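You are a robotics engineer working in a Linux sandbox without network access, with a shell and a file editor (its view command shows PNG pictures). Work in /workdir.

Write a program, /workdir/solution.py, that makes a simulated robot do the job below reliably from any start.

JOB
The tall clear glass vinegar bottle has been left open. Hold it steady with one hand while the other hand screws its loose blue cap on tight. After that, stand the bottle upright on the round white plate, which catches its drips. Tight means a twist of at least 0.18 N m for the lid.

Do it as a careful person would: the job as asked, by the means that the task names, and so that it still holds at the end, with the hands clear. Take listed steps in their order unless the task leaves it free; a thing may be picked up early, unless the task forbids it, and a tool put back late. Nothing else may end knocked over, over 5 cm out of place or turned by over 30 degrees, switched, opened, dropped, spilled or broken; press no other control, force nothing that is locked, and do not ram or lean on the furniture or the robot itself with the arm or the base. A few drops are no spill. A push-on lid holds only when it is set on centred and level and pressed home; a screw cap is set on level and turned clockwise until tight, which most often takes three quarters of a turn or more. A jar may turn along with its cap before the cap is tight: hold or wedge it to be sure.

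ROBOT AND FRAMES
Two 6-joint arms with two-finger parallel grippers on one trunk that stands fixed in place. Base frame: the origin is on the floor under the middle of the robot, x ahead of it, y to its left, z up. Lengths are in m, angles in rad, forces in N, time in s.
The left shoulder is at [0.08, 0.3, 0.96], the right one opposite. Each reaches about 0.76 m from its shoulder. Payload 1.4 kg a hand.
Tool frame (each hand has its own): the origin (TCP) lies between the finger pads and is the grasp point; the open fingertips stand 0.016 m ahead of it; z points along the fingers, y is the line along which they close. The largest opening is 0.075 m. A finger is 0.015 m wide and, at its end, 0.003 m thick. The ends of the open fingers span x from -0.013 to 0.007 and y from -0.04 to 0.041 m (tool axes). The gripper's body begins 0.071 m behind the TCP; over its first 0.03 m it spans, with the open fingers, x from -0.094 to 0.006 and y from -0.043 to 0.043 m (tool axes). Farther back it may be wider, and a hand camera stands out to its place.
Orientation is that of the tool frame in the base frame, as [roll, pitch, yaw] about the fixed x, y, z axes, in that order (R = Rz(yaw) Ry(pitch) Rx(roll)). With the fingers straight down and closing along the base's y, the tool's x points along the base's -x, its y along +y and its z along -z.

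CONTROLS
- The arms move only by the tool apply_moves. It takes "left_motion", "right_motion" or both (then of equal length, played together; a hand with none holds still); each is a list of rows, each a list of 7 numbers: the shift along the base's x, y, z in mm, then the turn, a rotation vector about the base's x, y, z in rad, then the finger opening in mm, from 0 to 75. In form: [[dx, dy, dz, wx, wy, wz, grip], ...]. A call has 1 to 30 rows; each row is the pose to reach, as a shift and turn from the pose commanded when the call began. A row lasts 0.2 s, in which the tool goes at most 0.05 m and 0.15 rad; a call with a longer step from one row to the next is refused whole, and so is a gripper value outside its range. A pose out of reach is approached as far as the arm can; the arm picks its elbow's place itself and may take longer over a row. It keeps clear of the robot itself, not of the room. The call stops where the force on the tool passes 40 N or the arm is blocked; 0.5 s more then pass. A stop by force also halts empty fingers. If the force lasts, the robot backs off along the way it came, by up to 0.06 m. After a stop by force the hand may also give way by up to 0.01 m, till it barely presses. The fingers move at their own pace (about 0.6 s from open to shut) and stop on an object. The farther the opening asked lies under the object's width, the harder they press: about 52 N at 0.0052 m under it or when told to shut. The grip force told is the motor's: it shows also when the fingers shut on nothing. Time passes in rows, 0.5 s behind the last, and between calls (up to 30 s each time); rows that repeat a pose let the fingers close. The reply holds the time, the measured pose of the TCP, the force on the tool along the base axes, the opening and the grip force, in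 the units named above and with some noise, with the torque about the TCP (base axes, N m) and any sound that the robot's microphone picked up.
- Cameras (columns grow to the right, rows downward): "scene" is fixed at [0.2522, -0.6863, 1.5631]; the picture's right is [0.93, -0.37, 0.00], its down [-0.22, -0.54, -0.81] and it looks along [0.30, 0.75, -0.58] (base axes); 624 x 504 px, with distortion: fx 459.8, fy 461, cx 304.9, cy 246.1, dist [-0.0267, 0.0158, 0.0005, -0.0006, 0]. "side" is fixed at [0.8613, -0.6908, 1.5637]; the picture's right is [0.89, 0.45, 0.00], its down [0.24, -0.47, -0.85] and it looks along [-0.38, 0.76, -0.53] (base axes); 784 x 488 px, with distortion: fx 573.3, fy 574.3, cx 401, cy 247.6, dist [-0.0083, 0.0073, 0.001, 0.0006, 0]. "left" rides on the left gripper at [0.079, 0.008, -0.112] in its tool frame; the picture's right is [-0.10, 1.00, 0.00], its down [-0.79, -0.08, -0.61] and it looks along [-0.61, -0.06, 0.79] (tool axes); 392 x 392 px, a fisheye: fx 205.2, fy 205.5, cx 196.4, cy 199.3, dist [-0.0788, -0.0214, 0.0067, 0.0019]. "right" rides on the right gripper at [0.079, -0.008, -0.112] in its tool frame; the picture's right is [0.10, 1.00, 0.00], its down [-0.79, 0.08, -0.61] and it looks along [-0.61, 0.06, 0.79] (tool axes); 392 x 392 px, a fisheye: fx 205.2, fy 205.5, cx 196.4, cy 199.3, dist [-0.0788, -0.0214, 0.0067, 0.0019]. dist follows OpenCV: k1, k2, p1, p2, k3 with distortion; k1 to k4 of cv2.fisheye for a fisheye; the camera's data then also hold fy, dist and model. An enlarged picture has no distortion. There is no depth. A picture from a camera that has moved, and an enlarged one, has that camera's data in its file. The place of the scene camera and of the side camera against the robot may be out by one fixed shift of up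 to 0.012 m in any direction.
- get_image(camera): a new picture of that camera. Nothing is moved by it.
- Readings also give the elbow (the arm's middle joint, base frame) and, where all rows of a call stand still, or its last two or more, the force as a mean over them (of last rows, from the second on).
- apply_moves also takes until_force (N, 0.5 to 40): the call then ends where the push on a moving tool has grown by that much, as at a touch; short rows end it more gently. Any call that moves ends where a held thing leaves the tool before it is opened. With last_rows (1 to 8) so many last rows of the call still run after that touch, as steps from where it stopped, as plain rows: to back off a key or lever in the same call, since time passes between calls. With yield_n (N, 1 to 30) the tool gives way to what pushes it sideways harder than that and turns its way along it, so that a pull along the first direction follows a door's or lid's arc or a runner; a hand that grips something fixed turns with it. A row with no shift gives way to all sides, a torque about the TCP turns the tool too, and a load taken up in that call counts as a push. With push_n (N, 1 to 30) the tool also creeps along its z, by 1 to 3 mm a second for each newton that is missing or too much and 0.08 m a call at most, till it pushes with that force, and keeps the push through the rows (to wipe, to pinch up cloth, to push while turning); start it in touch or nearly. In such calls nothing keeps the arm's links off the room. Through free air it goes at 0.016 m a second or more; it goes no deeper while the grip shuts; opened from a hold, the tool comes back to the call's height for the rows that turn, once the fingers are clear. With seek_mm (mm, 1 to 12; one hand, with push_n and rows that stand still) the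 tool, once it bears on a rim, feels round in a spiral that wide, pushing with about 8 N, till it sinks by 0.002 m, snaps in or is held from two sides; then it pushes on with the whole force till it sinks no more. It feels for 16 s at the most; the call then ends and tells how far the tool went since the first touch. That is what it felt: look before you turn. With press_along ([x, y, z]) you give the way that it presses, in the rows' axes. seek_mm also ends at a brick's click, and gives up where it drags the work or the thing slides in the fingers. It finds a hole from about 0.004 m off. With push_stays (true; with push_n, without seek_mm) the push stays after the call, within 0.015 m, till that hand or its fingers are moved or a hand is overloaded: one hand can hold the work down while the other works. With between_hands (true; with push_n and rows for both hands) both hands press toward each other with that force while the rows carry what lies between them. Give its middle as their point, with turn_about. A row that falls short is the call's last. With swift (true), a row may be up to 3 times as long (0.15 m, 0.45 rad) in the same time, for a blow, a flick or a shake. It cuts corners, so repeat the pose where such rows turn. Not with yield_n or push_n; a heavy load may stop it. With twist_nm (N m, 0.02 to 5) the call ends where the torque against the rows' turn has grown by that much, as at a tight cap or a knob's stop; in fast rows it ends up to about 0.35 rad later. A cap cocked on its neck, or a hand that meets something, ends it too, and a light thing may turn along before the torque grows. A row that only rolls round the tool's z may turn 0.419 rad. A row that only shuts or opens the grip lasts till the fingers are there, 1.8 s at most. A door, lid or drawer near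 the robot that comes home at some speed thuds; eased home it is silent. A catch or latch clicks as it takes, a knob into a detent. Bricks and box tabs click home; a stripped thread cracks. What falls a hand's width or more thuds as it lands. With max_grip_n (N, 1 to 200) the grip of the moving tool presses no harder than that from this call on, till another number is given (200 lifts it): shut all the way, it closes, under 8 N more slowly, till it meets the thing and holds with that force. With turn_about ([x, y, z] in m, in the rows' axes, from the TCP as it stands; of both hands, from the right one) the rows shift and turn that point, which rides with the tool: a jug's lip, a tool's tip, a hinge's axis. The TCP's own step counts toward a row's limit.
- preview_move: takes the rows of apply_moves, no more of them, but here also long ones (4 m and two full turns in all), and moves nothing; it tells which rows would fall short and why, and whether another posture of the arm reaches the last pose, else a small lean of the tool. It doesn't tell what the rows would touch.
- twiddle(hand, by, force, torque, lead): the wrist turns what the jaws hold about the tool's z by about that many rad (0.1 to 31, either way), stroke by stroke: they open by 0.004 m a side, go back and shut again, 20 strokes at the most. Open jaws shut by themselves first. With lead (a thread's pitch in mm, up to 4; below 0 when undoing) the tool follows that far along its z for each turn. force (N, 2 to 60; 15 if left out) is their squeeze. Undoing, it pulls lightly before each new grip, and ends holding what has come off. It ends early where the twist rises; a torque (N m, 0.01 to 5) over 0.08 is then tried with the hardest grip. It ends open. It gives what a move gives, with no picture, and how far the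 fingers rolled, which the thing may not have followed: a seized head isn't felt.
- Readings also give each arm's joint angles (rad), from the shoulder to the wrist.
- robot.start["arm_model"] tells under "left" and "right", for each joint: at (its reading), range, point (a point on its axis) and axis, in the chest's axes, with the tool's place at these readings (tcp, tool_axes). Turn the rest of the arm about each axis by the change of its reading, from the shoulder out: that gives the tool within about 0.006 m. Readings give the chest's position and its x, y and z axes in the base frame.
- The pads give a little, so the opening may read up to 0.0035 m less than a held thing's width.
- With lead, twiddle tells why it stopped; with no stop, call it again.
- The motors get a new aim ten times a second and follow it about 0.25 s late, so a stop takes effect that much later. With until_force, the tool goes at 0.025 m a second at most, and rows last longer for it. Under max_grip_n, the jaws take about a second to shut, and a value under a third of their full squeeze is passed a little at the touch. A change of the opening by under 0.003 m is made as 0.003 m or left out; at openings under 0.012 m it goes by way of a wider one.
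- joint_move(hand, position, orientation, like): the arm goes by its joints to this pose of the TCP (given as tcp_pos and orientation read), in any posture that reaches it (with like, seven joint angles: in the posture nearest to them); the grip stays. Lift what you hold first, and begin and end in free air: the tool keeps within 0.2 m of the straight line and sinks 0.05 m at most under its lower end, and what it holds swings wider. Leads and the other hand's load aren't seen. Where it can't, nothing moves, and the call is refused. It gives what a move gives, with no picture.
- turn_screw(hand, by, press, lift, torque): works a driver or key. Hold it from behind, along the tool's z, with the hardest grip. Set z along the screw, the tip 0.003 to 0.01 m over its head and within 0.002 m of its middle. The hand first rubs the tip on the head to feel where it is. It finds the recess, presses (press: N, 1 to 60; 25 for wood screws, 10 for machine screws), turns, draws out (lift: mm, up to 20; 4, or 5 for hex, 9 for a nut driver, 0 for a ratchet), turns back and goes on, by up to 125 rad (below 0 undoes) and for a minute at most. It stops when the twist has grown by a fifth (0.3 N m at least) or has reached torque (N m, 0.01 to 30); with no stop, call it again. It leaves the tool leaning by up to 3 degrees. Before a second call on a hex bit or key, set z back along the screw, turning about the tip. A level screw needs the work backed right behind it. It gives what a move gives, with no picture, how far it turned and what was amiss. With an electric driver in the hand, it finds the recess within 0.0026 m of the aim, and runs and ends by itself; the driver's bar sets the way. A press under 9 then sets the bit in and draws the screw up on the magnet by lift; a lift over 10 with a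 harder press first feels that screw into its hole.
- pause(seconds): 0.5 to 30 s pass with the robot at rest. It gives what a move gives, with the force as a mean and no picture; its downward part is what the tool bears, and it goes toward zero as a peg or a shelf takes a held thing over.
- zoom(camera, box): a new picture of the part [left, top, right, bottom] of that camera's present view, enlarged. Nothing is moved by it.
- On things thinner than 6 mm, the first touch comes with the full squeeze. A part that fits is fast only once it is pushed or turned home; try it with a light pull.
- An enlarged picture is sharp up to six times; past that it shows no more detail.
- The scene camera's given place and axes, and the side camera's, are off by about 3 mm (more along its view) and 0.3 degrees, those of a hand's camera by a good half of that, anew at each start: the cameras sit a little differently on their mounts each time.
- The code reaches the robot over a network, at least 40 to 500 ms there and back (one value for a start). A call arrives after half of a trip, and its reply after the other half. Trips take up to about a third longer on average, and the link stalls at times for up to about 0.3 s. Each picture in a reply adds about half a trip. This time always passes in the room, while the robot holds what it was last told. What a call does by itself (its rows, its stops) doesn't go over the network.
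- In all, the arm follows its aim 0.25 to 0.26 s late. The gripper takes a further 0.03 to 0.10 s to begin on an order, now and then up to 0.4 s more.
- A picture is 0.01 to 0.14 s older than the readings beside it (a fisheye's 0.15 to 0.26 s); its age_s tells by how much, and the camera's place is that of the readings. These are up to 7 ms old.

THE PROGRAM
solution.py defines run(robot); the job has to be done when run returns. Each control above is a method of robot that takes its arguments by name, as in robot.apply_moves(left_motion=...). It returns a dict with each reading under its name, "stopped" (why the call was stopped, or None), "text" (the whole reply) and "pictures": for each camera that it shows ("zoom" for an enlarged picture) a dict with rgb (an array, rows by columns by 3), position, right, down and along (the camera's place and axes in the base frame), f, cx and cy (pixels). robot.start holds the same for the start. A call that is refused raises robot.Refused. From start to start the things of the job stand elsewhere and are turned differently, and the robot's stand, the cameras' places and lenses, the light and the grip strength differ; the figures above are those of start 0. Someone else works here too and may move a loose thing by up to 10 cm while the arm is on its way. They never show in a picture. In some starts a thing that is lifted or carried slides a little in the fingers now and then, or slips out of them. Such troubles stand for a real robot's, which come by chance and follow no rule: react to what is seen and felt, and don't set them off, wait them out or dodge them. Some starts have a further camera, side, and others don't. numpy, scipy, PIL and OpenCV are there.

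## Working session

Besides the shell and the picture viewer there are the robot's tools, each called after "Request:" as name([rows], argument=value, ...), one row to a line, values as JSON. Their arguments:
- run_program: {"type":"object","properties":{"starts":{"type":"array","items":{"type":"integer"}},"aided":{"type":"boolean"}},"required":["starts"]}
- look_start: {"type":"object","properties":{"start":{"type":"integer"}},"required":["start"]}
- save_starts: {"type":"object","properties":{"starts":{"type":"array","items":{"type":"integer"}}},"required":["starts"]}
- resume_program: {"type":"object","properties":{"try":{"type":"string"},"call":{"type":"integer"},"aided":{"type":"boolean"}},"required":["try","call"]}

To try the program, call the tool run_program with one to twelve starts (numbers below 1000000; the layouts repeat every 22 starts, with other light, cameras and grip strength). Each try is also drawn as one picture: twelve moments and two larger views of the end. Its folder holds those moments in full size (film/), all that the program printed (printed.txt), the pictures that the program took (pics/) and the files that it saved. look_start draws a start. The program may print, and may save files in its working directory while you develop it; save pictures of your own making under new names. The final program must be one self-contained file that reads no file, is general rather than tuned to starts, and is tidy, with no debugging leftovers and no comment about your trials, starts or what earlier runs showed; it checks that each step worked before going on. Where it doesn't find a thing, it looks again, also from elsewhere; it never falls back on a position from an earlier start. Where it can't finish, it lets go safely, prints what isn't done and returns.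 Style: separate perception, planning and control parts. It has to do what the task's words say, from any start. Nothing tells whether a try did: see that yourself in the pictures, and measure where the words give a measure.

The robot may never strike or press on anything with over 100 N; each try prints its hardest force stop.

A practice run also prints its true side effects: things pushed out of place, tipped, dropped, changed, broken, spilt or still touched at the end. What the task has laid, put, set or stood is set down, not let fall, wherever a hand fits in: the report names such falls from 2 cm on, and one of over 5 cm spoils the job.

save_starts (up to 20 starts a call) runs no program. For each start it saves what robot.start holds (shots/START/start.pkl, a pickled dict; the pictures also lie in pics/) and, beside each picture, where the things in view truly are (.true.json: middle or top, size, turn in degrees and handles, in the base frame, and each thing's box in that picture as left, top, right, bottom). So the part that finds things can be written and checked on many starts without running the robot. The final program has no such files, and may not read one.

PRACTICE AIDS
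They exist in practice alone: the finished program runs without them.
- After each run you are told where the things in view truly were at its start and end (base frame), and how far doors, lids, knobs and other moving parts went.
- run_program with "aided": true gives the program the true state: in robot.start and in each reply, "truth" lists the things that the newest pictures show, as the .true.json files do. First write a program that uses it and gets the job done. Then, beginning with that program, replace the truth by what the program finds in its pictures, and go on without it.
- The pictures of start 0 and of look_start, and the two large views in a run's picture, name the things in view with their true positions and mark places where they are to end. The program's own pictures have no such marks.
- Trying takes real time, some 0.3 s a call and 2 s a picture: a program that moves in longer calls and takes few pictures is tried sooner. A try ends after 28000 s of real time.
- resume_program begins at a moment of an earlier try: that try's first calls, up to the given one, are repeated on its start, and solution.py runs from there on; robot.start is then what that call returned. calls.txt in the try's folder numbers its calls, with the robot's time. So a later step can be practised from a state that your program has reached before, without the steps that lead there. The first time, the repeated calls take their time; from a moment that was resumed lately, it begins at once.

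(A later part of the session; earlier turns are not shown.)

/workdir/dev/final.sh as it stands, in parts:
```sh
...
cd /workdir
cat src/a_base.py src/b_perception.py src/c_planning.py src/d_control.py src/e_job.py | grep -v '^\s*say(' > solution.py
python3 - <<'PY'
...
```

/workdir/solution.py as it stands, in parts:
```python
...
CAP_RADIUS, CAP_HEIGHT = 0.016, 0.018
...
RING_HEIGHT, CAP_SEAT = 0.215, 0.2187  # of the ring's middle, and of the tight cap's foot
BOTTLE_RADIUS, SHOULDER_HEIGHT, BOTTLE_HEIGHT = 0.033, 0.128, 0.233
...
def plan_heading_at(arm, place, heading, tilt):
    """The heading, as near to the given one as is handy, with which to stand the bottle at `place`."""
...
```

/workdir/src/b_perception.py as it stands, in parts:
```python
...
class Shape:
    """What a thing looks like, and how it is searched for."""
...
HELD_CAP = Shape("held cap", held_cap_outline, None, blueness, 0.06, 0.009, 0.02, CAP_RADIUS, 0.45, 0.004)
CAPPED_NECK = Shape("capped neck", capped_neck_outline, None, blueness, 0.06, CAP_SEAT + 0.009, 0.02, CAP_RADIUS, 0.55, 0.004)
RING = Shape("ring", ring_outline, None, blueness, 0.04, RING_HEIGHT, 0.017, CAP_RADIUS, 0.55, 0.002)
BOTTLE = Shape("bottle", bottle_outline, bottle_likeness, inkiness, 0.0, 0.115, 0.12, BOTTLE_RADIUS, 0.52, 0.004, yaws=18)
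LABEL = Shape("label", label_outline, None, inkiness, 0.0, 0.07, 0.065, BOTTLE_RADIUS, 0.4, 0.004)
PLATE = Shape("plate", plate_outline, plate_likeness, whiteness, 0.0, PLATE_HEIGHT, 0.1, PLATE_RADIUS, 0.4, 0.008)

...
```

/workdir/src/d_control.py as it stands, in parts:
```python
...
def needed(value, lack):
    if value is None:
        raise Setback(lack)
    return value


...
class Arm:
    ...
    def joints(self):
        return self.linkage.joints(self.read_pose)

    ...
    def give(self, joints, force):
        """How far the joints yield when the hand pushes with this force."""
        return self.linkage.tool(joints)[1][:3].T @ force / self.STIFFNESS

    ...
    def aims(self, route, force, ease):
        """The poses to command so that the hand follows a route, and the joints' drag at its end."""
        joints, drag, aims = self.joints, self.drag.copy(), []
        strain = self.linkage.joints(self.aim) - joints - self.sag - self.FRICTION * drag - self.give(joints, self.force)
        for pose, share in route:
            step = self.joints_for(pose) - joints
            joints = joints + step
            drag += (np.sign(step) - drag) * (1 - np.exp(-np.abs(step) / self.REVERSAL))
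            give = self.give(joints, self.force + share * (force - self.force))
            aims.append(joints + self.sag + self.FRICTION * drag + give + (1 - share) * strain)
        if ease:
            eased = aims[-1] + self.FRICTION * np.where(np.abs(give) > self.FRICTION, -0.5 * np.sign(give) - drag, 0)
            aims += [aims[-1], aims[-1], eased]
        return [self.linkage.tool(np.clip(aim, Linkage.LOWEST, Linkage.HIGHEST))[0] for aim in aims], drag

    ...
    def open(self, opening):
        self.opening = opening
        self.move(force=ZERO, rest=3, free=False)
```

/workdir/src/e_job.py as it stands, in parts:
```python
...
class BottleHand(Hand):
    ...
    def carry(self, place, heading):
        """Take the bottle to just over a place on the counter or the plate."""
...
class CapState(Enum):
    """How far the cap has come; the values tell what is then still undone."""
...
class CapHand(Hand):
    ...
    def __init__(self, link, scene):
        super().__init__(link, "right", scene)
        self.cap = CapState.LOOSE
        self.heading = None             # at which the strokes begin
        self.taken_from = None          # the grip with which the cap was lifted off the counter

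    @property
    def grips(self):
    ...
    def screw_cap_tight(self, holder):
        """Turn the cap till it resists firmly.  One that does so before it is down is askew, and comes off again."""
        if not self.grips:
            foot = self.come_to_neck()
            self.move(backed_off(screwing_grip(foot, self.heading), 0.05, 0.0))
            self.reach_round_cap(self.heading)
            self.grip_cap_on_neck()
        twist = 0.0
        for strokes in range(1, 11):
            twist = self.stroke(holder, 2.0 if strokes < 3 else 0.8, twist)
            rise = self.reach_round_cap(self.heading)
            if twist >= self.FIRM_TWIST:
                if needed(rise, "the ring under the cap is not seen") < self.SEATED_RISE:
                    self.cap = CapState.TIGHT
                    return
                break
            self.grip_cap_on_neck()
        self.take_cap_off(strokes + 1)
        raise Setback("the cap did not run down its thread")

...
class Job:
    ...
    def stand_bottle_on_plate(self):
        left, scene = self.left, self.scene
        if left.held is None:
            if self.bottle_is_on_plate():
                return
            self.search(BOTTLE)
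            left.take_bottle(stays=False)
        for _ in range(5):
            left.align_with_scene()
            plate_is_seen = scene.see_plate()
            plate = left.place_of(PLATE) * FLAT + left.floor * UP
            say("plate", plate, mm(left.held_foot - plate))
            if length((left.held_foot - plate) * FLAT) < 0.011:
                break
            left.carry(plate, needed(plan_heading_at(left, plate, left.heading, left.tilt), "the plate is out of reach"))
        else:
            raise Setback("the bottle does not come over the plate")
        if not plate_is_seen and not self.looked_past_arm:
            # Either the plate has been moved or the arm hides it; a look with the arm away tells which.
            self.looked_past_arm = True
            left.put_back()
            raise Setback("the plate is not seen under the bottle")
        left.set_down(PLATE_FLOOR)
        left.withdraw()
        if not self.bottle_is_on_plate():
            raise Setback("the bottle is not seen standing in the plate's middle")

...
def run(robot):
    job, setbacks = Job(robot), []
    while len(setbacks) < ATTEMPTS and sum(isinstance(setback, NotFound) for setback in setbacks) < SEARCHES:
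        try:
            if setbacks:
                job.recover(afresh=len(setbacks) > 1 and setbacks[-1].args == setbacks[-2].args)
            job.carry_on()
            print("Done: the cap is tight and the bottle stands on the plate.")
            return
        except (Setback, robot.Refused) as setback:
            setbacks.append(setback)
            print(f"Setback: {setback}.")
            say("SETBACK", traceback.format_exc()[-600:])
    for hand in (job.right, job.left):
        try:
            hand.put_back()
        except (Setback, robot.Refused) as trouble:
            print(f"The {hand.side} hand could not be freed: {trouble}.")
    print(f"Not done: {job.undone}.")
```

Request:
run_program(starts=[200,201,202,203,204,205,206,207,208,209,210,211])

```text
start 200: the program ran to its end; ended at 200 s after 166 calls; force stops 0; side effects: none; picture: runs/034_start200/film.png
truly, at the start (base frame, m): vinegar bottle middle [0.572, -0.11, 1.026], turned 64.0 degrees; side plate middle [0.631, 0.134, 0.92], turned -40.0 degrees; lid middle [0.64, -0.23, 0.919], turned -90.0 degrees; sink plug middle [0.84, -0.25, 0.924], turned -90.0 degrees
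truly, at the end (base frame, m): vinegar bottle middle [0.633, 0.134, 1.033], turned 64.0 degrees; side plate middle [0.631, 0.134, 0.92], turned -40.0 degrees; lid middle [0.633, 0.134, 1.144], turned 65.0 degrees
truly, parts that move: right hot plate heat dial turns from 210 (shut) to 0 (open) degrees: 210 at the start, 210 to 210 on the way, 210 at the end; left hot plate heat dial turns from 210 (shut) to 0 (open) degrees: 210 at the start, 210 to 210 on the way, 210 at the end
Done: the cap is tight and the bottle stands on the plate.

start 201: the program ran to its end; ended at 247 s after 157 calls; force stops 0; side effects: none; picture: runs/034_start201/film.png
truly, at the start (base frame, m): vinegar bottle middle [0.598, -0.043, 1.026], turned -158.0 degrees; side plate middle [0.658, 0.151, 0.92], turned 168.0 degrees; lid middle [0.64, -0.18, 0.919], turned -90.0 degrees
truly, at the end (base frame, m): vinegar bottle middle [0.654, 0.147, 1.033], turned -157.0 degrees; side plate middle [0.658, 0.151, 0.92], turned 168.0 degrees; lid middle [0.654, 0.147, 1.144], turned 65.0 degrees
truly, parts that move: right hot plate heat dial turns from 210 (shut) to 0 (open) degrees: 210 at the start, 210 to 210 on the way, 210 at the end; left hot plate heat dial turns from 210 (shut) to 0 (open) degrees: 210 at the start, 210 to 210 on the way, 210 at the end
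Done: the cap is tight and the bottle stands on the plate.

start 202: the program ran to its end; ended at 200 s after 165 calls; force stops 0; side effects: none; picture: runs/034_start202/film.png
truly, at the start (base frame, m): vinegar bottle middle [0.613, -0.085, 1.026], turned 76.0 degrees; side plate middle [0.631, 0.21, 0.92], turned 40.0 degrees; lid middle [0.64, -0.23, 0.919], turned -90.0 degrees; sink plug middle [0.84, -0.25, 0.924], turned -90.0 degrees
truly, at the end (base frame, m): vinegar bottle middle [0.629, 0.208, 1.033], turned 82.0 degrees; side plate middle [0.631, 0.21, 0.92], turned 40.0 degrees; lid middle [0.629, 0.208, 1.144], turned 71.0 degrees
truly, parts that move: right hot plate heat dial turns from 210 (shut) to 0 (open) degrees: 210 at the start, 210 to 210 on the way, 210 at the end; left hot plate heat dial turns from 210 (shut) to 0 (open) degrees: 210 at the start, 210 to 210 on the way, 210 at the end
Done: the cap is tight and the bottle stands on the plate.

start 203: the program ran to its end; ended at 253 s after 182 calls; force stops 0; side effects: none; picture: runs/034_start203/film.png
truly, at the start (base frame, m): vinegar bottle middle [0.655, -0.065, 1.026], turned -96.0 degrees; side plate middle [0.637, 0.167, 0.92], turned -167.0 degrees; lid middle [0.64, -0.18, 0.919], turned -90.0 degrees
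truly, at the end (base frame, m): vinegar bottle middle [0.636, 0.168, 1.033], turned -94.0 degrees; side plate middle [0.637, 0.167, 0.92], turned -167.0 degrees; lid middle [0.636, 0.168, 1.144], turned 75.0 degrees
truly, parts that move: right hot plate heat dial turns from 210 (shut) to 0 (open) degrees: 210 at the start, 210 to 210 on the way, 210 at the end; left hot plate heat dial turns from 210 (shut) to 0 (open) degrees: 210 at the start, 210 to 210 on the way, 210 at the end
Done: the cap is tight and the bottle stands on the plate.

start 204: the program ran to its end; ended at 301 s after 200 calls; force stops 0; side effects: none; picture: runs/034_start204/film.png
truly, at the start (base frame, m): vinegar bottle middle [0.65, -0.084, 1.026], turned 48.0 degrees; side plate middle [0.689, 0.128, 0.92], turned -177.0 degrees; lid middle [0.69, -0.18, 0.919], turned -90.0 degrees
truly, at the end (base frame, m): vinegar bottle middle [0.685, 0.13, 1.033], turned 44.0 degrees; side plate middle [0.689, 0.128, 0.92], turned -177.0 degrees; lid middle [0.685, 0.13, 1.144], turned 54.0 degrees
truly, parts that move: right hot plate heat dial turns from 210 (shut) to 0 (open) degrees: 210 at the start, 210 to 210 on the way, 210 at the end; left hot plate heat dial turns from 210 (shut) to 0 (open) degrees: 210 at the start, 210 to 210 on the way, 210 at the end
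Done: the cap is tight and the bottle stands on the plate.

start 205: the program ran to its end; ended at 195 s after 169 calls; force stops 0; side effects: none; picture: runs/034_start205/film.png
truly, at the start (base frame, m): vinegar bottle middle [0.635, -0.072, 1.026], turned -110.0 degrees; side plate middle [0.678, 0.232, 0.92], turned 5.0 degrees; lid middle [0.64, -0.23, 0.919], turned -90.0 degrees; sink plug middle [0.84, -0.25, 0.924], turned -90.0 degrees
truly, at the end (base frame, m): vinegar bottle middle [0.675, 0.225, 1.033], turned -111.0 degrees; side plate middle [0.678, 0.232, 0.92], turned 5.0 degrees; lid middle [0.675, 0.225, 1.144], turned 56.0 degrees
truly, parts that move: right hot plate heat dial turns from 210 (shut) to 0 (open) degrees: 210 at the start, 210 to 210 on the way, 210 at the end; left hot plate heat dial turns from 210 (shut) to 0 (open) degrees: 210 at the start, 210 to 210 on the way, 210 at the end
Done: the cap is tight and the bottle stands on the plate.

start 206: the program ran to its end; ended at 267 s after 248 calls; force stops 0; side effects: none; picture: runs/034_start206/film.png
truly, at the start (base frame, m): vinegar bottle middle [0.621, -0.055, 1.026], turned 164.0 degrees; side plate middle [0.619, 0.154, 0.92], turned -23.0 degrees; lid middle [0.64, -0.13, 0.919], turned -90.0 degrees
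truly, at the end (base frame, m): vinegar bottle middle [0.619, 0.151, 1.033], turned 171.0 degrees; side plate middle [0.619, 0.154, 0.92], turned -23.0 degrees; lid middle [0.619, 0.151, 1.144], turned 62.0 degrees
truly, parts that move: right hot plate heat dial turns from 210 (shut) to 0 (open) degrees: 210 at the start, 210 to 210 on the way, 210 at the end; left hot plate heat dial turns from 210 (shut) to 0 (open) degrees: 210 at the start, 210 to 210 on the way, 210 at the end
Setback: the left hand stopped in row 9 (left hand): the held thing left the tool; the commanded pose is now the measured one.
Setback: the left hand stopped in row 9 (left hand): the held thing left the tool; the commanded pose is now the measured one.
Done: the cap is tight and the bottle stands on the plate.

start 207: the program ran to its end; ended at 201 s after 155 calls; force stops 0; side effects: none; picture: runs/034_start207/film.png
truly, at the start (base frame, m): vinegar bottle middle [0.624, -0.102, 1.026], turned 12.0 degrees; side plate middle [0.678, 0.186, 0.92], turned -159.0 degrees; lid middle [0.69, -0.18, 0.919], turned -90.0 degrees
truly, at the end (base frame, m): vinegar bottle middle [0.679, 0.189, 1.033], turned 12.0 degrees; side plate middle [0.678, 0.186, 0.92], turned -159.0 degrees; lid middle [0.679, 0.189, 1.144], turned 60.0 degrees
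truly, parts that move: right hot plate heat dial turns from 210 (shut) to 0 (open) degrees: 210 at the start, 210 to 210 on the way, 210 at the end; left hot plate heat dial turns from 210 (shut) to 0 (open) degrees: 210 at the start, 210 to 210 on the way, 210 at the end
Done: the cap is tight and the bottle stands on the plate.

start 208: the program ran to its end; ended at 264 s after 181 calls; force stops 0; side effects: none; picture: runs/034_start208/film.png
truly, at the start (base frame, m): vinegar bottle middle [0.544, 0.077, 1.026], turned 63.0 degrees; side plate middle [0.575, 0.285, 0.92], turned -127.0 degrees; lid middle [0.59, -0.13, 0.919], turned -90.0 degrees; sink plug middle [0.79, -0.15, 0.924], turned -90.0 degrees; pan cupboard door middle [0.515, 0.129, 0.51], turned to 0.0 degrees (shut 0.0, open 108.0); dish cloth middle [0.837, 0.305, 0.916], its own corners [[0.782, 0.204, 0.913], [0.786, 0.204, 0.919], [0.788, 0.404, 0.919], [0.784, 0.404, 0.913]], 52% lying open
truly, at the end (base frame, m): vinegar bottle middle [0.577, 0.279, 1.033], turned 78.0 degrees; side plate middle [0.575, 0.285, 0.92], turned -127.0 degrees; lid middle [0.577, 0.279, 1.144], turned 80.0 degrees
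truly, parts that move: pan cupboard door turns from 0 (shut) to 108 (open) degrees: 0 at the start, 0 to 0 on the way, 0 at the end; right hot plate heat dial turns from 210 (shut) to 0 (open) degrees: 210 at the start, 210 to 210 on the way, 210 at the end; left hot plate heat dial turns from 210 (shut) to 0 (open) degrees: 210 at the start, 210 to 210 on the way, 210 at the end
Done: the cap is tight and the bottle stands on the plate.

start 209: the program ran to its end; ended at 218 s after 176 calls; force stops 0; side effects: none; picture: runs/034_start209/film.png
truly, at the start (base frame, m): vinegar bottle middle [0.655, -0.024, 1.026], turned -34.0 degrees; side plate middle [0.618, 0.216, 0.92], turned 166.0 degrees; lid middle [0.64, -0.18, 0.919], turned -90.0 degrees
truly, at the end (base frame, m): vinegar bottle middle [0.619, 0.213, 1.033], turned -29.0 degrees; side plate middle [0.618, 0.216, 0.92], turned 166.0 degrees; lid middle [0.619, 0.213, 1.144], turned 70.0 degrees
truly, parts that move: right hot plate heat dial turns from 210 (shut) to 0 (open) degrees: 210 at the start, 210 to 210 on the way, 210 at the end; left hot plate heat dial turns from 210 (shut) to 0 (open) degrees: 210 at the start, 210 to 210 on the way, 210 at the end
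Done: the cap is tight and the bottle stands on the plate.

start 210: the program ran to its end; ended at 265 s after 180 calls; force stops 0; side effects: none; picture: runs/034_start210/film.png
truly, at the start (base frame, m): vinegar bottle middle [0.629, -0.02, 1.026], turned -119.0 degrees; side plate middle [0.645, 0.31, 0.92], turned -106.0 degrees; lid middle [0.64, -0.13, 0.919], turned -90.0 degrees; pan cupboard door middle [0.565, 0.129, 0.51], turned to 0.0 degrees (shut 0.0, open 108.0)
truly, at the end (base frame, m): vinegar bottle middle [0.651, 0.303, 1.033], turned -111.0 degrees; side plate middle [0.645, 0.31, 0.92], turned -106.0 degrees; lid middle [0.651, 0.303, 1.144], turned 72.0 degrees
truly, parts that move: pan cupboard door turns from 0 (shut) to 108 (open) degrees: 0 at the start, 0 to 0 on the way, 0 at the end; right hot plate heat dial turns from 210 (shut) to 0 (open) degrees: 210 at the start, 210 to 210 on the way, 210 at the end; left hot plate heat dial turns from 210 (shut) to 0 (open) degrees: 210 at the start, 210 to 210 on the way, 210 at the end
Done: the cap is tight and the bottle stands on the plate.

start 211: the program ran to its end; ended at 220 s after 170 calls; force stops 0; side effects: none; picture: runs/034_start211/film.png
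truly, at the start (base frame, m): vinegar bottle middle [0.596, -0.078, 1.026], turned -115.0 degrees; side plate middle [0.57, 0.206, 0.92], turned -74.0 degrees; lid middle [0.59, -0.23, 0.919], turned -90.0 degrees; sink plug middle [0.79, -0.25, 0.924], turned -90.0 degrees; tea towel middle [0.781, 0.37, 0.697], its own corners [[0.626, 0.359, 0.583], [0.921, 0.359, 0.576], [0.928, 0.379, 0.593], [0.634, 0.379, 0.588]], 6% lying open
truly, at the end (base frame, m): vinegar bottle middle [0.568, 0.198, 1.033], turned -112.0 degrees; side plate middle [0.57, 0.206, 0.92], turned -74.0 degrees; lid middle [0.568, 0.198, 1.144], turned 68.0 degrees
truly, parts that move: right hot plate heat dial turns from 210 (shut) to 0 (open) degrees: 210 at the start, 210 to 210 on the way, 210 at the end; left hot plate heat dial turns from 210 (shut) to 0 (open) degrees: 210 at the start, 210 to 210 on the way, 210 at the end
Done: the cap is tight and the bottle stands on the plate.
```

View /workdir/runs/034_start206/film.png

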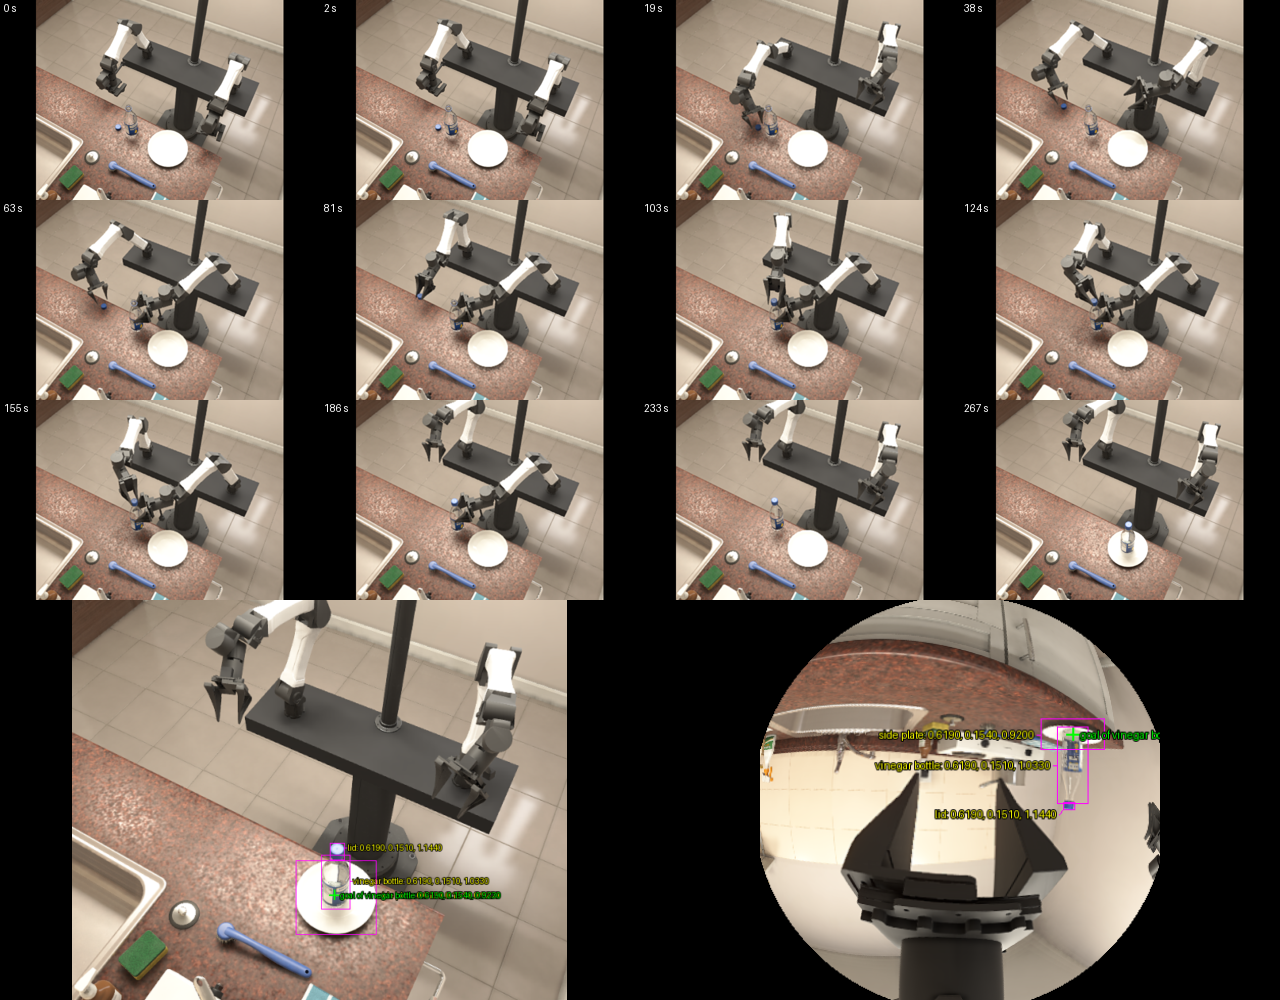

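```bash
cd /workdir && ls runs/034_start206 runs/034_start206/film; head -c 1500 runs/034_start206/calls.txt; echo; grep -n "left the tool" runs/034_start206/calls.txt | cut -c1-400; cat runs/034_start206/printed.txt
```

```text
runs/034_start206:
calls.txt
film
film.png
pics
printed.txt
solution.py

runs/034_start206/film:
00_0s.png
01_2s.png
02_19s.png
03_38s.png
04_63s.png
05_81s.png
06_103s.png
07_124s.png
08_155s.png
09_186s.png
10_233s.png
11_267s.png
1 0.1 s get_image
2 0.3 s zoom
3 0.5 s get_image
4 0.8 s zoom
5 1.1 s zoom
6 1.4 s zoom
7 1.6 s zoom
8 1.9 s get_image
9 2.1 s zoom
10 2.3 s zoom
11 2.4 s zoom
12 2.5 s zoom
13 2.6 s get_image
14 2.8 s zoom
15 2.9 s get_image
16 3.3 s zoom
17 3.5 s zoom
18 3.9 s zoom
19 4.1 s zoom
20 4.4 s get_image
21 4.6 s zoom
22 4.7 s get_image
23 4.8 s get_image
24 6.5 s apply_moves
25 9.4 s apply_moves
26 11.0 s apply_moves
27 14.0 s apply_moves
28 14.0 s get_image
29 14.2 s get_image
30 14.3 s zoom
31 14.5 s get_image
32 14.6 s zoom
33 17.8 s apply_moves
34 17.9 s zoom
35 18.0 s zoom
36 19.5 s apply_moves
37 19.5 s zoom
38 19.6 s zoom
39 20.9 s apply_moves
40 22.0 s apply_moves
41 26.0 s apply_moves
42 27.0 s apply_moves
43 29.7 s apply_moves
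44 31.1 s apply_moves
45 32.7 s apply_moves
46 34.2 s apply_moves
47 34.3 s zoom
48 34.4 s zoom
49 34.5 s zoom
50 35.0 s zoom
51 38.0 s apply_moves
52 39.2 s apply_moves
53 39.3 s get_image
54 41.4 s apply_moves
55 41.4 s get_image
56 43.0 s apply_moves
57 43.1 s get_image
58 44.9 s apply_moves
59 44.9 s get_image
60 46.8 s apply_moves
61 46.8 s get_image
62 47.9 s apply_moves
63 50.2 s apply_moves
64 50.3 s get_image
65 50.5 s get_image
66 53.0 s apply_moves
67 53.0 s get_image
68 55.0 s apply_moves
69 55.1 s get_image
70 57.3 s apply_moves
71 57.4 s get_image
72 59.2 s apply_moves
73 61.0 s apply_moves
74 61.0 s get_image
75 62.9 s apply_moves
76 62.9 s get_image
77 64.2 s apply_moves
78 65.3 s apply_moves
79 65.4 s get_image
80 67.8 s apply_mov
Setback: the left hand stopped in row 9 (left hand): the held thing left the tool; the commanded pose is now the measured one.
Setback: the left hand stopped in row 9 (left hand): the held thing left the tool; the commanded pose is now the measured one.
Done: the cap is tight and the bottle stands on the plate.
```

```bash
cd /workdir && sed -n '342p;344p;1086p;1769p' solution.py && python3 - <<'EOF'
p='src/e_job.py'; s=open(p).read()
def rep(a,b):
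    global s
    assert s.count(a)==1, a
    s=s.replace(a,b)
rep("""        self.taken_from = None          # the grip with which the cap was lifted off the counter
""","""        self.taken_from = None          # the grip with which the cap was lifted off the counter
        self.tightness = None           # the twist that the tight cap resisted
""")
rep("""                    self.cap = CapState.TIGHT
""","""                    self.cap, self.tightness = CapState.TIGHT, twist
""")
rep("""            print("Done: the cap is tight and the bottle stands on the plate.")
""","""            print(f"Done: the cap resisted a twist of {job.right.tightness:.2f} N m; the bottle stands on the plate.")
""")
rep("""            left.carry(plate, needed(plan_heading_at(left, plate, left.heading, left.tilt), "the plate is out of reach"))
""","""            heading = plan_heading_at(left, plate, left.heading, left.tilt)
            left.carry(plate, needed(heading, "the plate is out of reach"))
""")
open(p,'w').write(s)
p='src/b_perception.py'; s=open(p).read()
rep("""CAPPED_NECK = Shape("capped neck", capped_neck_outline, None, blueness, 0.06, CAP_SEAT + 0.009, 0.02, CAP_RADIUS, 0.55, 0.004)
""","""CAPPED_NECK = Shape("capped neck", capped_neck_outline, None, blueness, 0.06, CAP_SEAT + 0.009, 0.02, CAP_RADIUS,
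                    0.55, 0.004)
""")
rep("""BOTTLE = Shape("bottle", bottle_outline, bottle_likeness, inkiness, 0.0, 0.115, 0.12, BOTTLE_RADIUS, 0.52, 0.004, yaws=18)
""","""BOTTLE = Shape("bottle", bottle_outline, bottle_likeness, inkiness, 0.0, 0.115, 0.12, BOTTLE_RADIUS,
               0.52, 0.004, yaws=18)
""")
open(p,'w').write(s)
p='src/d_control.py'; s=open(p).read()
rep("""        strain = self.linkage.joints(self.aim) - joints - self.sag - self.FRICTION * drag - self.give(joints, self.force)
""","""        lag = self.linkage.joints(self.aim) - joints
        strain = lag - self.sag - self.FRICTION * drag - self.give(joints, self.force)
""")
open(p,'w').write(s)
EOF
sh dev/final.sh
```

```text
CAPPED_NECK = Shape("capped neck", capped_neck_outline, None, blueness, 0.06, CAP_SEAT + 0.009, 0.02, CAP_RADIUS, 0.55, 0.004)
BOTTLE = Shape("bottle", bottle_outline, bottle_likeness, inkiness, 0.0, 0.115, 0.12, BOTTLE_RADIUS, 0.52, 0.004, yaws=18)
        strain = self.linkage.joints(self.aim) - joints - self.sag - self.FRICTION * drag - self.give(joints, self.force)
            left.carry(plate, needed(plan_heading_at(left, plate, left.heading, left.tilt), "the plate is out of reach"))
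undefined set()
lines 1836 longest 120
<function run at 0x7fca9e177c40>
```

Request:
run_program(starts=[212,213,214,215,216,217,218,219,220,221,222,223])

```text
start 212: the program ran to its end; ended at 205 s after 183 calls; force stops 0; side effects: none; picture: runs/035_start212/film.png
truly, at the start (base frame, m): vinegar bottle middle [0.51, -0.033, 1.026], turned -167.0 degrees; side plate middle [0.578, 0.192, 0.92], turned -80.0 degrees; lid middle [0.59, -0.13, 0.919], turned -90.0 degrees; sink plug middle [0.79, -0.15, 0.924], turned -90.0 degrees; pan cupboard door middle [0.515, 0.129, 0.51], turned to 0.0 degrees (shut 0.0, open 108.0); dish cloth middle [0.837, 0.305, 0.916], its own corners [[0.782, 0.204, 0.913], [0.786, 0.204, 0.919], [0.788, 0.404, 0.919], [0.784, 0.404, 0.913]], 52% lying open
truly, at the end (base frame, m): vinegar bottle middle [0.577, 0.192, 1.033], turned -161.0 degrees; side plate middle [0.578, 0.192, 0.92], turned -81.0 degrees; lid middle [0.577, 0.192, 1.144], turned 70.0 degrees
truly, parts that move: pan cupboard door turns from 0 (shut) to 108 (open) degrees: 0 at the start, 0 to 0 on the way, 0 at the end; right hot plate heat dial turns from 210 (shut) to 0 (open) degrees: 210 at the start, 210 to 210 on the way, 210 at the end; left hot plate heat dial turns from 210 (shut) to 0 (open) degrees: 210 at the start, 210 to 210 on the way, 210 at the end
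Done: the cap resisted a twist of 0.51 N m; the bottle stands on the plate.

start 213: the program ran to its end; ended at 224 s after 187 calls; force stops 0; side effects: none; picture: runs/035_start213/film.png
truly, at the start (base frame, m): vinegar bottle middle [0.681, -0.096, 1.026], turned -156.0 degrees; side plate middle [0.621, 0.22, 0.92], turned -146.0 degrees; lid middle [0.64, -0.18, 0.919], turned -90.0 degrees
truly, at the end (base frame, m): vinegar bottle middle [0.617, 0.215, 1.033], turned -167.0 degrees; side plate middle [0.621, 0.22, 0.92], turned -146.0 degrees; lid middle [0.617, 0.215, 1.144], turned 67.0 degrees
truly, parts that move: right hot plate heat dial turns from 210 (shut) to 0 (open) degrees: 210 at the start, 210 to 210 on the way, 210 at the end; left hot plate heat dial turns from 210 (shut) to 0 (open) degrees: 210 at the start, 210 to 210 on the way, 210 at the end; soap dispenser pump slides from 0 (shut) to 13 (open) mm: -0 at the start, -0 to -0 on the way, -0 at the end
Done: the cap resisted a twist of 0.51 N m; the bottle stands on the plate.

start 214: the program ran to its end; ended at 291 s after 234 calls; force stops 0; side effects: none; picture: runs/035_start214/film.png
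truly, at the start (base frame, m): vinegar bottle middle [0.639, -0.049, 1.026], turned -89.0 degrees; side plate middle [0.657, 0.135, 0.92], turned 177.0 degrees; lid middle [0.69, -0.18, 0.919], turned -90.0 degrees
truly, at the end (base frame, m): vinegar bottle middle [0.657, 0.129, 1.033], turned -93.0 degrees; side plate middle [0.657, 0.135, 0.92], turned 177.0 degrees; lid middle [0.657, 0.129, 1.144], turned 54.0 degrees
truly, parts that move: right hot plate heat dial turns from 210 (shut) to 0 (open) degrees: 210 at the start, 210 to 210 on the way, 210 at the end; left hot plate heat dial turns from 210 (shut) to 0 (open) degrees: 210 at the start, 210 to 210 on the way, 210 at the end
Setback: the left hand stopped in row 7 (left hand): the held thing left the tool; the commanded pose is now the measured one.
Done: the cap resisted a twist of 0.48 N m; the bottle stands on the plate.

start 215: the program ran to its end; ended at 291 s after 179 calls; force stops 0; side effects: none; picture: runs/035_start215/film.png
truly, at the start (base frame, m): vinegar bottle middle [0.734, 0.002, 1.026], turned -153.0 degrees; side plate middle [0.626, 0.25, 0.92], turned 55.0 degrees; lid middle [0.64, -0.18, 0.919], turned -90.0 degrees
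truly, at the end (base frame, m): vinegar bottle middle [0.621, 0.244, 1.033], turned -175.0 degrees; side plate middle [0.626, 0.25, 0.92], turned 55.0 degrees; lid middle [0.621, 0.244, 1.144], turned 68.0 degrees
truly, parts that move: right hot plate heat dial turns from 210 (shut) to 0 (open) degrees: 210 at the start, 210 to 210 on the way, 210 at the end; left hot plate heat dial turns from 210 (shut) to 0 (open) degrees: 210 at the start, 210 to 210 on the way, 210 at the end; soap dispenser pump slides from 0 (shut) to 13 (open) mm: -0 at the start, -0 to -0 on the way, -0 at the end
Done: the cap resisted a twist of 0.80 N m; the bottle stands on the plate.

start 216: the program ran to its end; ended at 222 s after 181 calls; force stops 0; side effects: none; picture: runs/035_start216/film.png
truly, at the start (base frame, m): vinegar bottle middle [0.713, -0.062, 1.026], turned -73.0 degrees; side plate middle [0.635, 0.167, 0.92], turned 94.0 degrees; lid middle [0.64, -0.18, 0.919], turned -90.0 degrees
truly, at the end (base frame, m): vinegar bottle middle [0.631, 0.161, 1.033], turned -93.0 degrees; side plate middle [0.635, 0.167, 0.92], turned 94.0 degrees; lid middle [0.631, 0.161, 1.144], turned 66.0 degrees
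truly, parts that move: right hot plate heat dial turns from 210 (shut) to 0 (open) degrees: 210 at the start, 210 to 210 on the way, 210 at the end; left hot plate heat dial turns from 210 (shut) to 0 (open) degrees: 210 at the start, 210 to 210 on the way, 210 at the end; soap dispenser pump slides from 0 (shut) to 13 (open) mm: -0 at the start, -0 to -0 on the way, -0 at the end
Done: the cap resisted a twist of 0.60 N m; the bottle stands on the plate.

start 217: the program ran to its end; ended at 253 s after 189 calls; force stops 0; side effects: none; picture: runs/035_start217/film.png
truly, at the start (base frame, m): vinegar bottle middle [0.702, -0.039, 1.026], turned -13.0 degrees; side plate middle [0.683, 0.228, 0.92], turned 131.0 degrees; lid middle [0.69, -0.13, 0.919], turned -90.0 degrees
truly, at the end (base frame, m): vinegar bottle middle [0.677, 0.222, 1.033], turned -28.0 degrees; side plate middle [0.683, 0.228, 0.92], turned 131.0 degrees; lid middle [0.677, 0.222, 1.144], turned 62.0 degrees
truly, parts that move: right hot plate heat dial turns from 210 (shut) to 0 (open) degrees: 210 at the start, 210 to 210 on the way, 210 at the end; left hot plate heat dial turns from 210 (shut) to 0 (open) degrees: 210 at the start, 210 to 210 on the way, 210 at the end
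Done: the cap resisted a twist of 0.68 N m; the bottle stands on the plate.

start 218: the program ran to its end; ended at 192 s after 166 calls; force stops 0; side effects: none; picture: runs/035_start218/film.png
truly, at the start (base frame, m): vinegar bottle middle [0.602, -0.077, 1.026], turned -101.0 degrees; side plate middle [0.588, 0.129, 0.92], turned -24.0 degrees; lid middle [0.59, -0.23, 0.919], turned -90.0 degrees; sink plug middle [0.79, -0.25, 0.924], turned -90.0 degrees; tea towel middle [0.781, 0.37, 0.697], its own corners [[0.626, 0.359, 0.583], [0.921, 0.359, 0.576], [0.928, 0.379, 0.593], [0.634, 0.379, 0.588]], 6% lying open
truly, at the end (base frame, m): vinegar bottle middle [0.589, 0.126, 1.033], turned -100.0 degrees; side plate middle [0.588, 0.129, 0.92], turned -24.0 degrees; lid middle [0.589, 0.126, 1.144], turned 66.0 degrees
truly, parts that move: right hot plate heat dial turns from 210 (shut) to 0 (open) degrees: 210 at the start, 210 to 210 on the way, 210 at the end; left hot plate heat dial turns from 210 (shut) to 0 (open) degrees: 210 at the start, 210 to 210 on the way, 210 at the end
Done: the cap resisted a twist of 0.57 N m; the bottle stands on the plate.

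start 219: the program ran to its end; ended at 209 s after 165 calls; force stops 0; side effects: none; picture: runs/035_start219/film.png
truly, at the start (base frame, m): vinegar bottle middle [0.628, -0.092, 1.026], turned -161.0 degrees; side plate middle [0.688, 0.252, 0.92], turned -104.0 degrees; lid middle [0.69, -0.18, 0.919], turned -90.0 degrees
truly, at the end (base frame, m): vinegar bottle middle [0.687, 0.246, 1.033], turned -154.0 degrees; side plate middle [0.688, 0.252, 0.92], turned -104.0 degrees; lid middle [0.687, 0.246, 1.144], turned 60.0 degrees
truly, parts that move: right hot plate heat dial turns from 210 (shut) to 0 (open) degrees: 210 at the start, 210 to 210 on the way, 210 at the end; left hot plate heat dial turns from 210 (shut) to 0 (open) degrees: 210 at the start, 210 to 210 on the way, 210 at the end
Done: the cap resisted a twist of 0.37 N m; the bottle stands on the plate.

start 220: the program ran to its end; ended at 269 s after 205 calls; force stops 0; side effects: none; picture: runs/035_start220/film.png
truly, at the start (base frame, m): vinegar bottle middle [0.607, -0.009, 1.026], turned -33.0 degrees; side plate middle [0.63, 0.262, 0.92], turned 33.0 degrees; lid middle [0.64, -0.18, 0.919], turned -90.0 degrees
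truly, at the end (base frame, m): vinegar bottle middle [0.634, 0.265, 1.033], turned -23.0 degrees; side plate middle [0.63, 0.262, 0.92], turned 33.0 degrees; lid middle [0.634, 0.265, 1.144], turned 74.0 degrees
truly, parts that move: right hot plate heat dial turns from 210 (shut) to 0 (open) degrees: 210 at the start, 210 to 210 on the way, 210 at the end; left hot plate heat dial turns from 210 (shut) to 0 (open) degrees: 210 at the start, 210 to 210 on the way, 210 at the end
Setback: the left hand stopped in row 10 (left hand): the held thing left the tool; the commanded pose is now the measured one.
Done: the cap resisted a twist of 0.79 N m; the bottle stands on the plate.

start 221: the program ran to its end; ended at 409 s after 289 calls; force stops 4, the hardest at 40 N; side effects: none; picture: runs/035_start221/film.png
truly, at the start (base frame, m): vinegar bottle middle [0.685, -0.051, 1.026], turned 15.0 degrees; side plate middle [0.689, 0.167, 0.92], turned 27.0 degrees; lid middle [0.69, -0.18, 0.919], turned -90.0 degrees
truly, at the end (base frame, m): vinegar bottle middle [0.693, 0.167, 1.033], turned -3.0 degrees; side plate middle [0.689, 0.167, 0.92], turned 27.0 degrees; lid middle [0.693, 0.167, 1.144], turned 59.0 degrees
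truly, parts that move: right hot plate heat dial turns from 210 (shut) to 0 (open) degrees: 210 at the start, 210 to 210 on the way, 210 at the end; left hot plate heat dial turns from 210 (shut) to 0 (open) degrees: 210 at the start, 210 to 210 on the way, 210 at the end
Setback: the left hand stopped in row 7 (left hand): the held thing left the tool; the commanded pose is now the measured one.
Setback: the right hand stopped in row 3 (right hand): the force on the tool passed its limit at 40 N (the readings are from after the stop); the commanded pose is now the measured one.
Setback: the right hand stopped in row 4 (right hand): the force on the tool passed its limit at 40 N (the readings are from after the stop); the commanded pose is now the measured one.
Setback: the right hand stopped in row 4 (right hand): the force on the tool passed its limit at 40 N (the readings are from after the stop); the commanded pose is now the measured one.
Setback: the right hand stopped in row 6 (right hand): the force on the tool passed its limit at 40 N (the readings are from after the stop); the commanded pose is now the measured one.
Done: the cap resisted a twist of 0.62 N m; the bottle stands on the plate.

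start 222: the program ran to its end; ended at 200 s after 168 calls; force stops 0; side effects: none; picture: runs/035_start222/film.png
truly, at the start (base frame, m): vinegar bottle middle [0.572, -0.11, 1.026], turned 64.0 degrees; side plate middle [0.631, 0.134, 0.92], turned -40.0 degrees; lid middle [0.64, -0.23, 0.919], turned -90.0 degrees; sink plug middle [0.84, -0.25, 0.924], turned -90.0 degrees
truly, at the end (base frame, m): vinegar bottle middle [0.634, 0.137, 1.033], turned 64.0 degrees; side plate middle [0.631, 0.134, 0.92], turned -40.0 degrees; lid middle [0.634, 0.137, 1.144], turned 67.0 degrees
truly, parts that move: right hot plate heat dial turns from 210 (shut) to 0 (open) degrees: 210 at the start, 210 to 210 on the way, 210 at the end; left hot plate heat dial turns from 210 (shut) to 0 (open) degrees: 210 at the start, 210 to 210 on the way, 210 at the end
Done: the cap resisted a twist of 0.68 N m; the bottle stands on the plate.

start 223: the program ran to its end; ended at 204 s after 182 calls; force stops 0; side effects: none; picture: runs/035_start223/film.png
truly, at the start (base frame, m): vinegar bottle middle [0.598, -0.043, 1.026], turned -158.0 degrees; side plate middle [0.658, 0.151, 0.92], turned 168.0 degrees; lid middle [0.64, -0.18, 0.919], turned -90.0 degrees
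truly, at the end (base frame, m): vinegar bottle middle [0.656, 0.144, 1.033], turned -157.0 degrees; side plate middle [0.658, 0.151, 0.92], turned 168.0 degrees; lid middle [0.656, 0.144, 1.144], turned 65.0 degrees
truly, parts that move: right hot plate heat dial turns from 210 (shut) to 0 (open) degrees: 210 at the start, 210 to 210 on the way, 210 at the end; left hot plate heat dial turns from 210 (shut) to 0 (open) degrees: 210 at the start, 210 to 210 on the way, 210 at the end
Done: the cap resisted a twist of 0.42 N m; the bottle stands on the plate.
```

View /workdir/runs/035_start221/film.png

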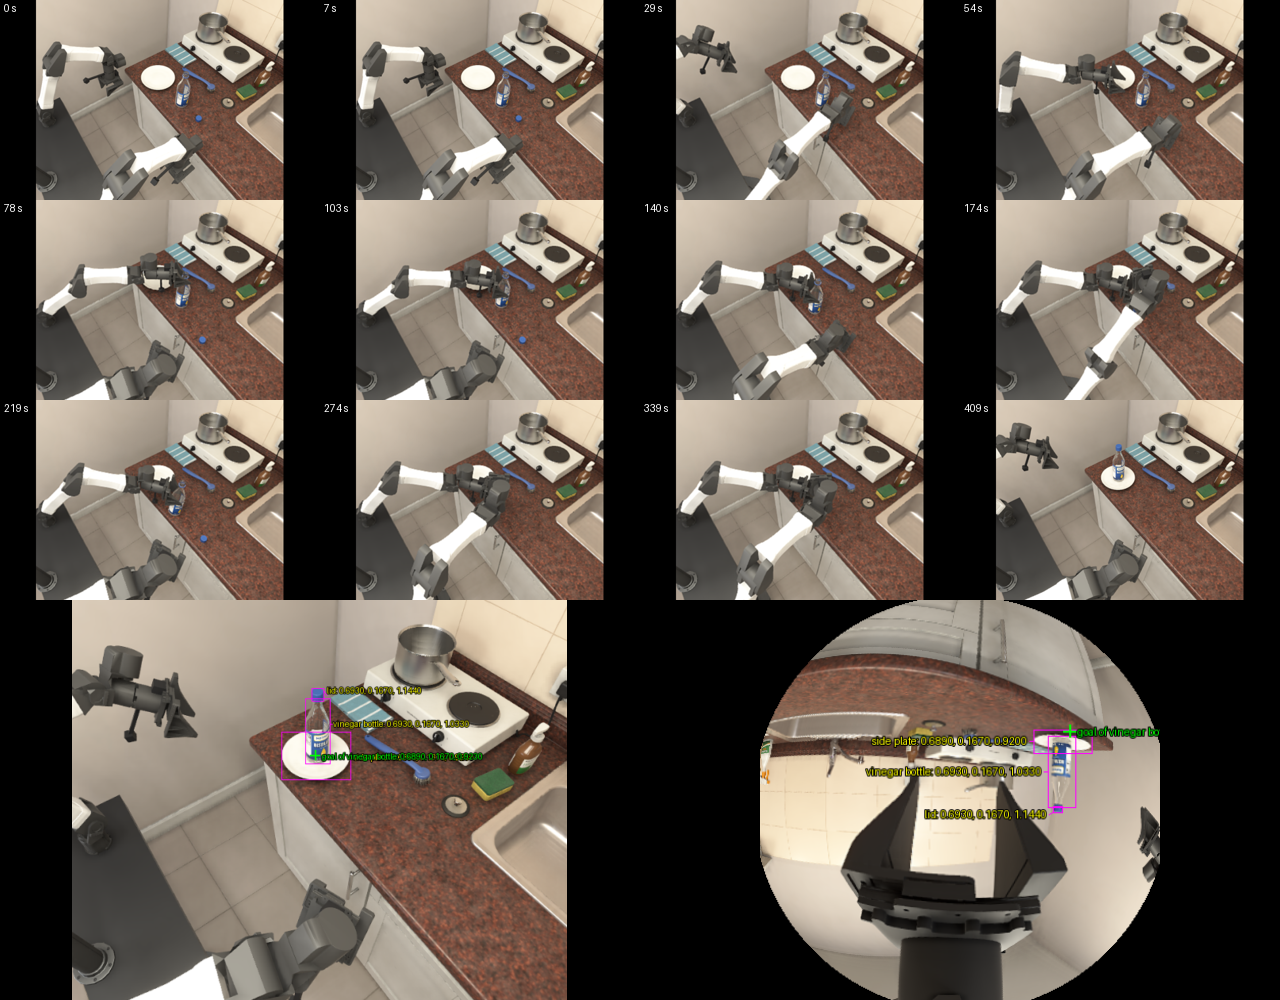

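```bash
cd /workdir && grep -n -B3 -A2 "joint_move" runs/035_start221/calls.txt | cut -c1-200; ls runs/035_start221/pics | tr '\n' ' '; ls runs/035_start221/film; ls dev; cat dev/build.sh
```

```text
58-58 66.5 s get_image
59-59 67.2 s get_image
60-60 70.1 s apply_moves
61:61 71.1 s joint_move
62-62 72.9 s apply_moves
63-63 75.5 s apply_moves
--
84-84 106.7 s get_image
85-85 107.3 s get_image
86-86 110.5 s apply_moves
87:87 111.5 s joint_move
88-88 113.3 s apply_moves
89-89 113.6 s get_image
90-90 117.3 s apply_moves
91:91 118.3 s joint_move
92-92 120.1 s apply_moves
93-93 120.3 s get_image
--
131-131 170.1 s zoom
132-132 172.0 s apply_moves
133-133 173.4 s apply_moves
134:134 174.5 s joint_move
135-135 176.0 s apply_moves
136:136 177.0 s joint_move
137-137 178.6 s apply_moves
138:138 179.5 s joint_move
139-139 181.3 s apply_moves
140:140 182.3 s joint_move
141-141 184.9 s apply_moves
142-142 188.3 s apply_moves
--
149-149 199.8 s zoom
150-150 200.3 s get_image
151-151 204.1 s apply_moves
152:152 205.0 s joint_move
153-153 206.8 s apply_moves
154-154 207.0 s get_image
155-155 209.9 s apply_moves
156-156 210.1 s get_image
157-157 213.1 s apply_moves
158:158 214.1 s joint_move
159-159 215.8 s apply_moves
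160-160 216.1 s get_image
--
271-271 380.8 s zoom
272-272 381.2 s get_image
273-273 384.7 s apply_moves
274:274 385.7 s joint_move
275-275 387.5 s apply_moves
276-276 387.7 s get_image
000_left.json 000_left.png 000_right.json 000_right.png 000_scene.json 000_scene.png 000_side.json 000_side.png 001_scene.json 001_scene.png 002_zoom.json 002_zoom.png 003_scene.json 003_scene.png 004_zoom.json 004_zoom.png 005_scene.json 005_scene.png 006_zoom.json 006_zoom.png 007_side.json 007_side.png 008_zoom.json 008_zoom.png 009_side.json 009_side.png 010_zoom.json 010_zoom.png 011_side.json 011_side.png 012_zoom.json 012_zoom.png 013_scene.json 013_scene.png 014_side.json 014_side.png 020_scene.json 020_scene.png 021_side.json 021_side.png 022_zoom.json 022_zoom.png 023_zoom.json 023_zoom.png 024_zoom.json 024_zoom.png 027_zoom.json 027_zoom.png 028_zoom.json 028_zoom.png 031_zoom.json 031_zoom.png 032_zoom.json 032_zoom.png 046_zoom.json 046_zoom.png 047_zoom.json 047_zoom.png 048_zoom.json 048_zoom.png 049_zoom.json 049_zoom.png 052_left.json 052_left.png 055_left.json 055_left.png 057_left.json 057_left.png 059_left.json 059_left.png 062_left.json 062_left.png 067_left.json 067_left.png 068_left.json 068_left.png 081_zoom.json 081_zoom.png 082_zoom.json 082_zoom.png 084_zoom.json 084_zoom.png 085_zoom.json 085_zoom.png 087_left.json 087_left.png 090_left.json 090_left.png 092_left.json 092_left.png 094_left.json 094_left.png 097_left.json 097_left.png 099_left.json 099_left.png 100_left.json 100_left.png 105_left.json 105_left.png 110_left.json 110_left.png 113_left.json 113_left.png 116_left.json 116_left.png 119_left.json 119_left.png 122_left.json 122_left.png 125_zoom.json 125_zoom.png 126_zoom.json 126_zoom.png 130_zoom.json 130_zoom.png 131_zoom.json 131_zoom.png 137_zoom.json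 137_zoom.png 139_zoom.json 139_zoom.png 142_zoom.json 142_zoom.png 143_right.json 143_right.png 146_zoom.json 146_zoom.png 147_right.json 147_right.png 151_zoom.json 151_zoom.png 154_zoom.json 154_zoom.png 173_zoom.json 173_zoom.png 174_zoom.json 174_zoom.png 175_zoom.json 175_zoom.png 176_left.json 176_left.png 181_left.json 181_left.png 183_left.json 183_left.png 187_left.json 187_left.png 191_left.json 191_left.png 193_left.json 193_left.png 195_left.json 195_left.png 197_left.json 197_left.png 202_zoom.json 202_zoom.png 203_zoom.json 203_zoom.png 205_zoom.json 205_zoom.png 206_zoom.json 206_zoom.png 214_zoom.json 214_zoom.png 216_zoom.json 216_zoom.png 218_zoom.json 218_zoom.png 221_zoom.json 221_zoom.png 225_zoom.json 225_zoom.png 227_zoom.json 227_zoom.png 230_zoom.json 230_zoom.png 233_zoom.json 233_zoom.png 243_zoom.json 243_zoom.png 254_zoom.json 254_zoom.png 265_zoom.json 265_zoom.png 276_zoom.json 276_zoom.png 287_zoom.json 287_zoom.png 302_zoom.json 302_zoom.png 307_zoom.json 307_zoom.png 308_zoom.json 308_zoom.png 309_zoom.json 309_zoom.png 310_left.json 310_left.png 314_left.json 314_left.png 316_left.json 316_left.png 317_zoom.json 317_zoom.png 318_zoom.json 318_zoom.png 321_left.json 321_left.png 324_left.json 324_left.png 327_zoom.json 327_zoom.png 328_zoom.json 328_zoom.png 00_0s.png
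01_7s.png
02_29s.png
03_54s.png
04_78s.png
05_103s.png
06_140s.png
07_174s.png
08_219s.png
09_274s.png
10_339s.png
11_409s.png
arm.py
build.sh
c1.py
c2.py
c3.py
c4.py
c5.py
c6.py
c7.py
c8.py
data.py
e1.py
e2.py
e3.py
e4.py
e5.py
e6.py
e7.py
e8.py
e_job_draft.py
exp_block.py
faults.py
final.sh
fitx.py
harness.py
kin.py
load.py
m.png
mont.py
perc.py
r1.py
r2.py
r3.py
r4.py
r5.py
r6.py
sheet.py
sheet0.png
sheet12.png
sheet24.png
show.py
spots.py
sum.py
survey.py
t0.py
t1.py
t2.py
t3.py
t_89.py
t_conf.py
t_elb.py
t_far.py
t_hover.py
t_plate.py
t_rel.py
xlib.py
z.png
cd /workdir; cat src/*.py dev/harness.py > solution.py; echo "$1" >> solution.py; echo "run = _wrap(run)" >> solution.py; python3 -c "import solution"
```

```bash
cd /workdir && cp solution.py dev/final_035.py && sh dev/build.sh
```

```text
(no output)
```

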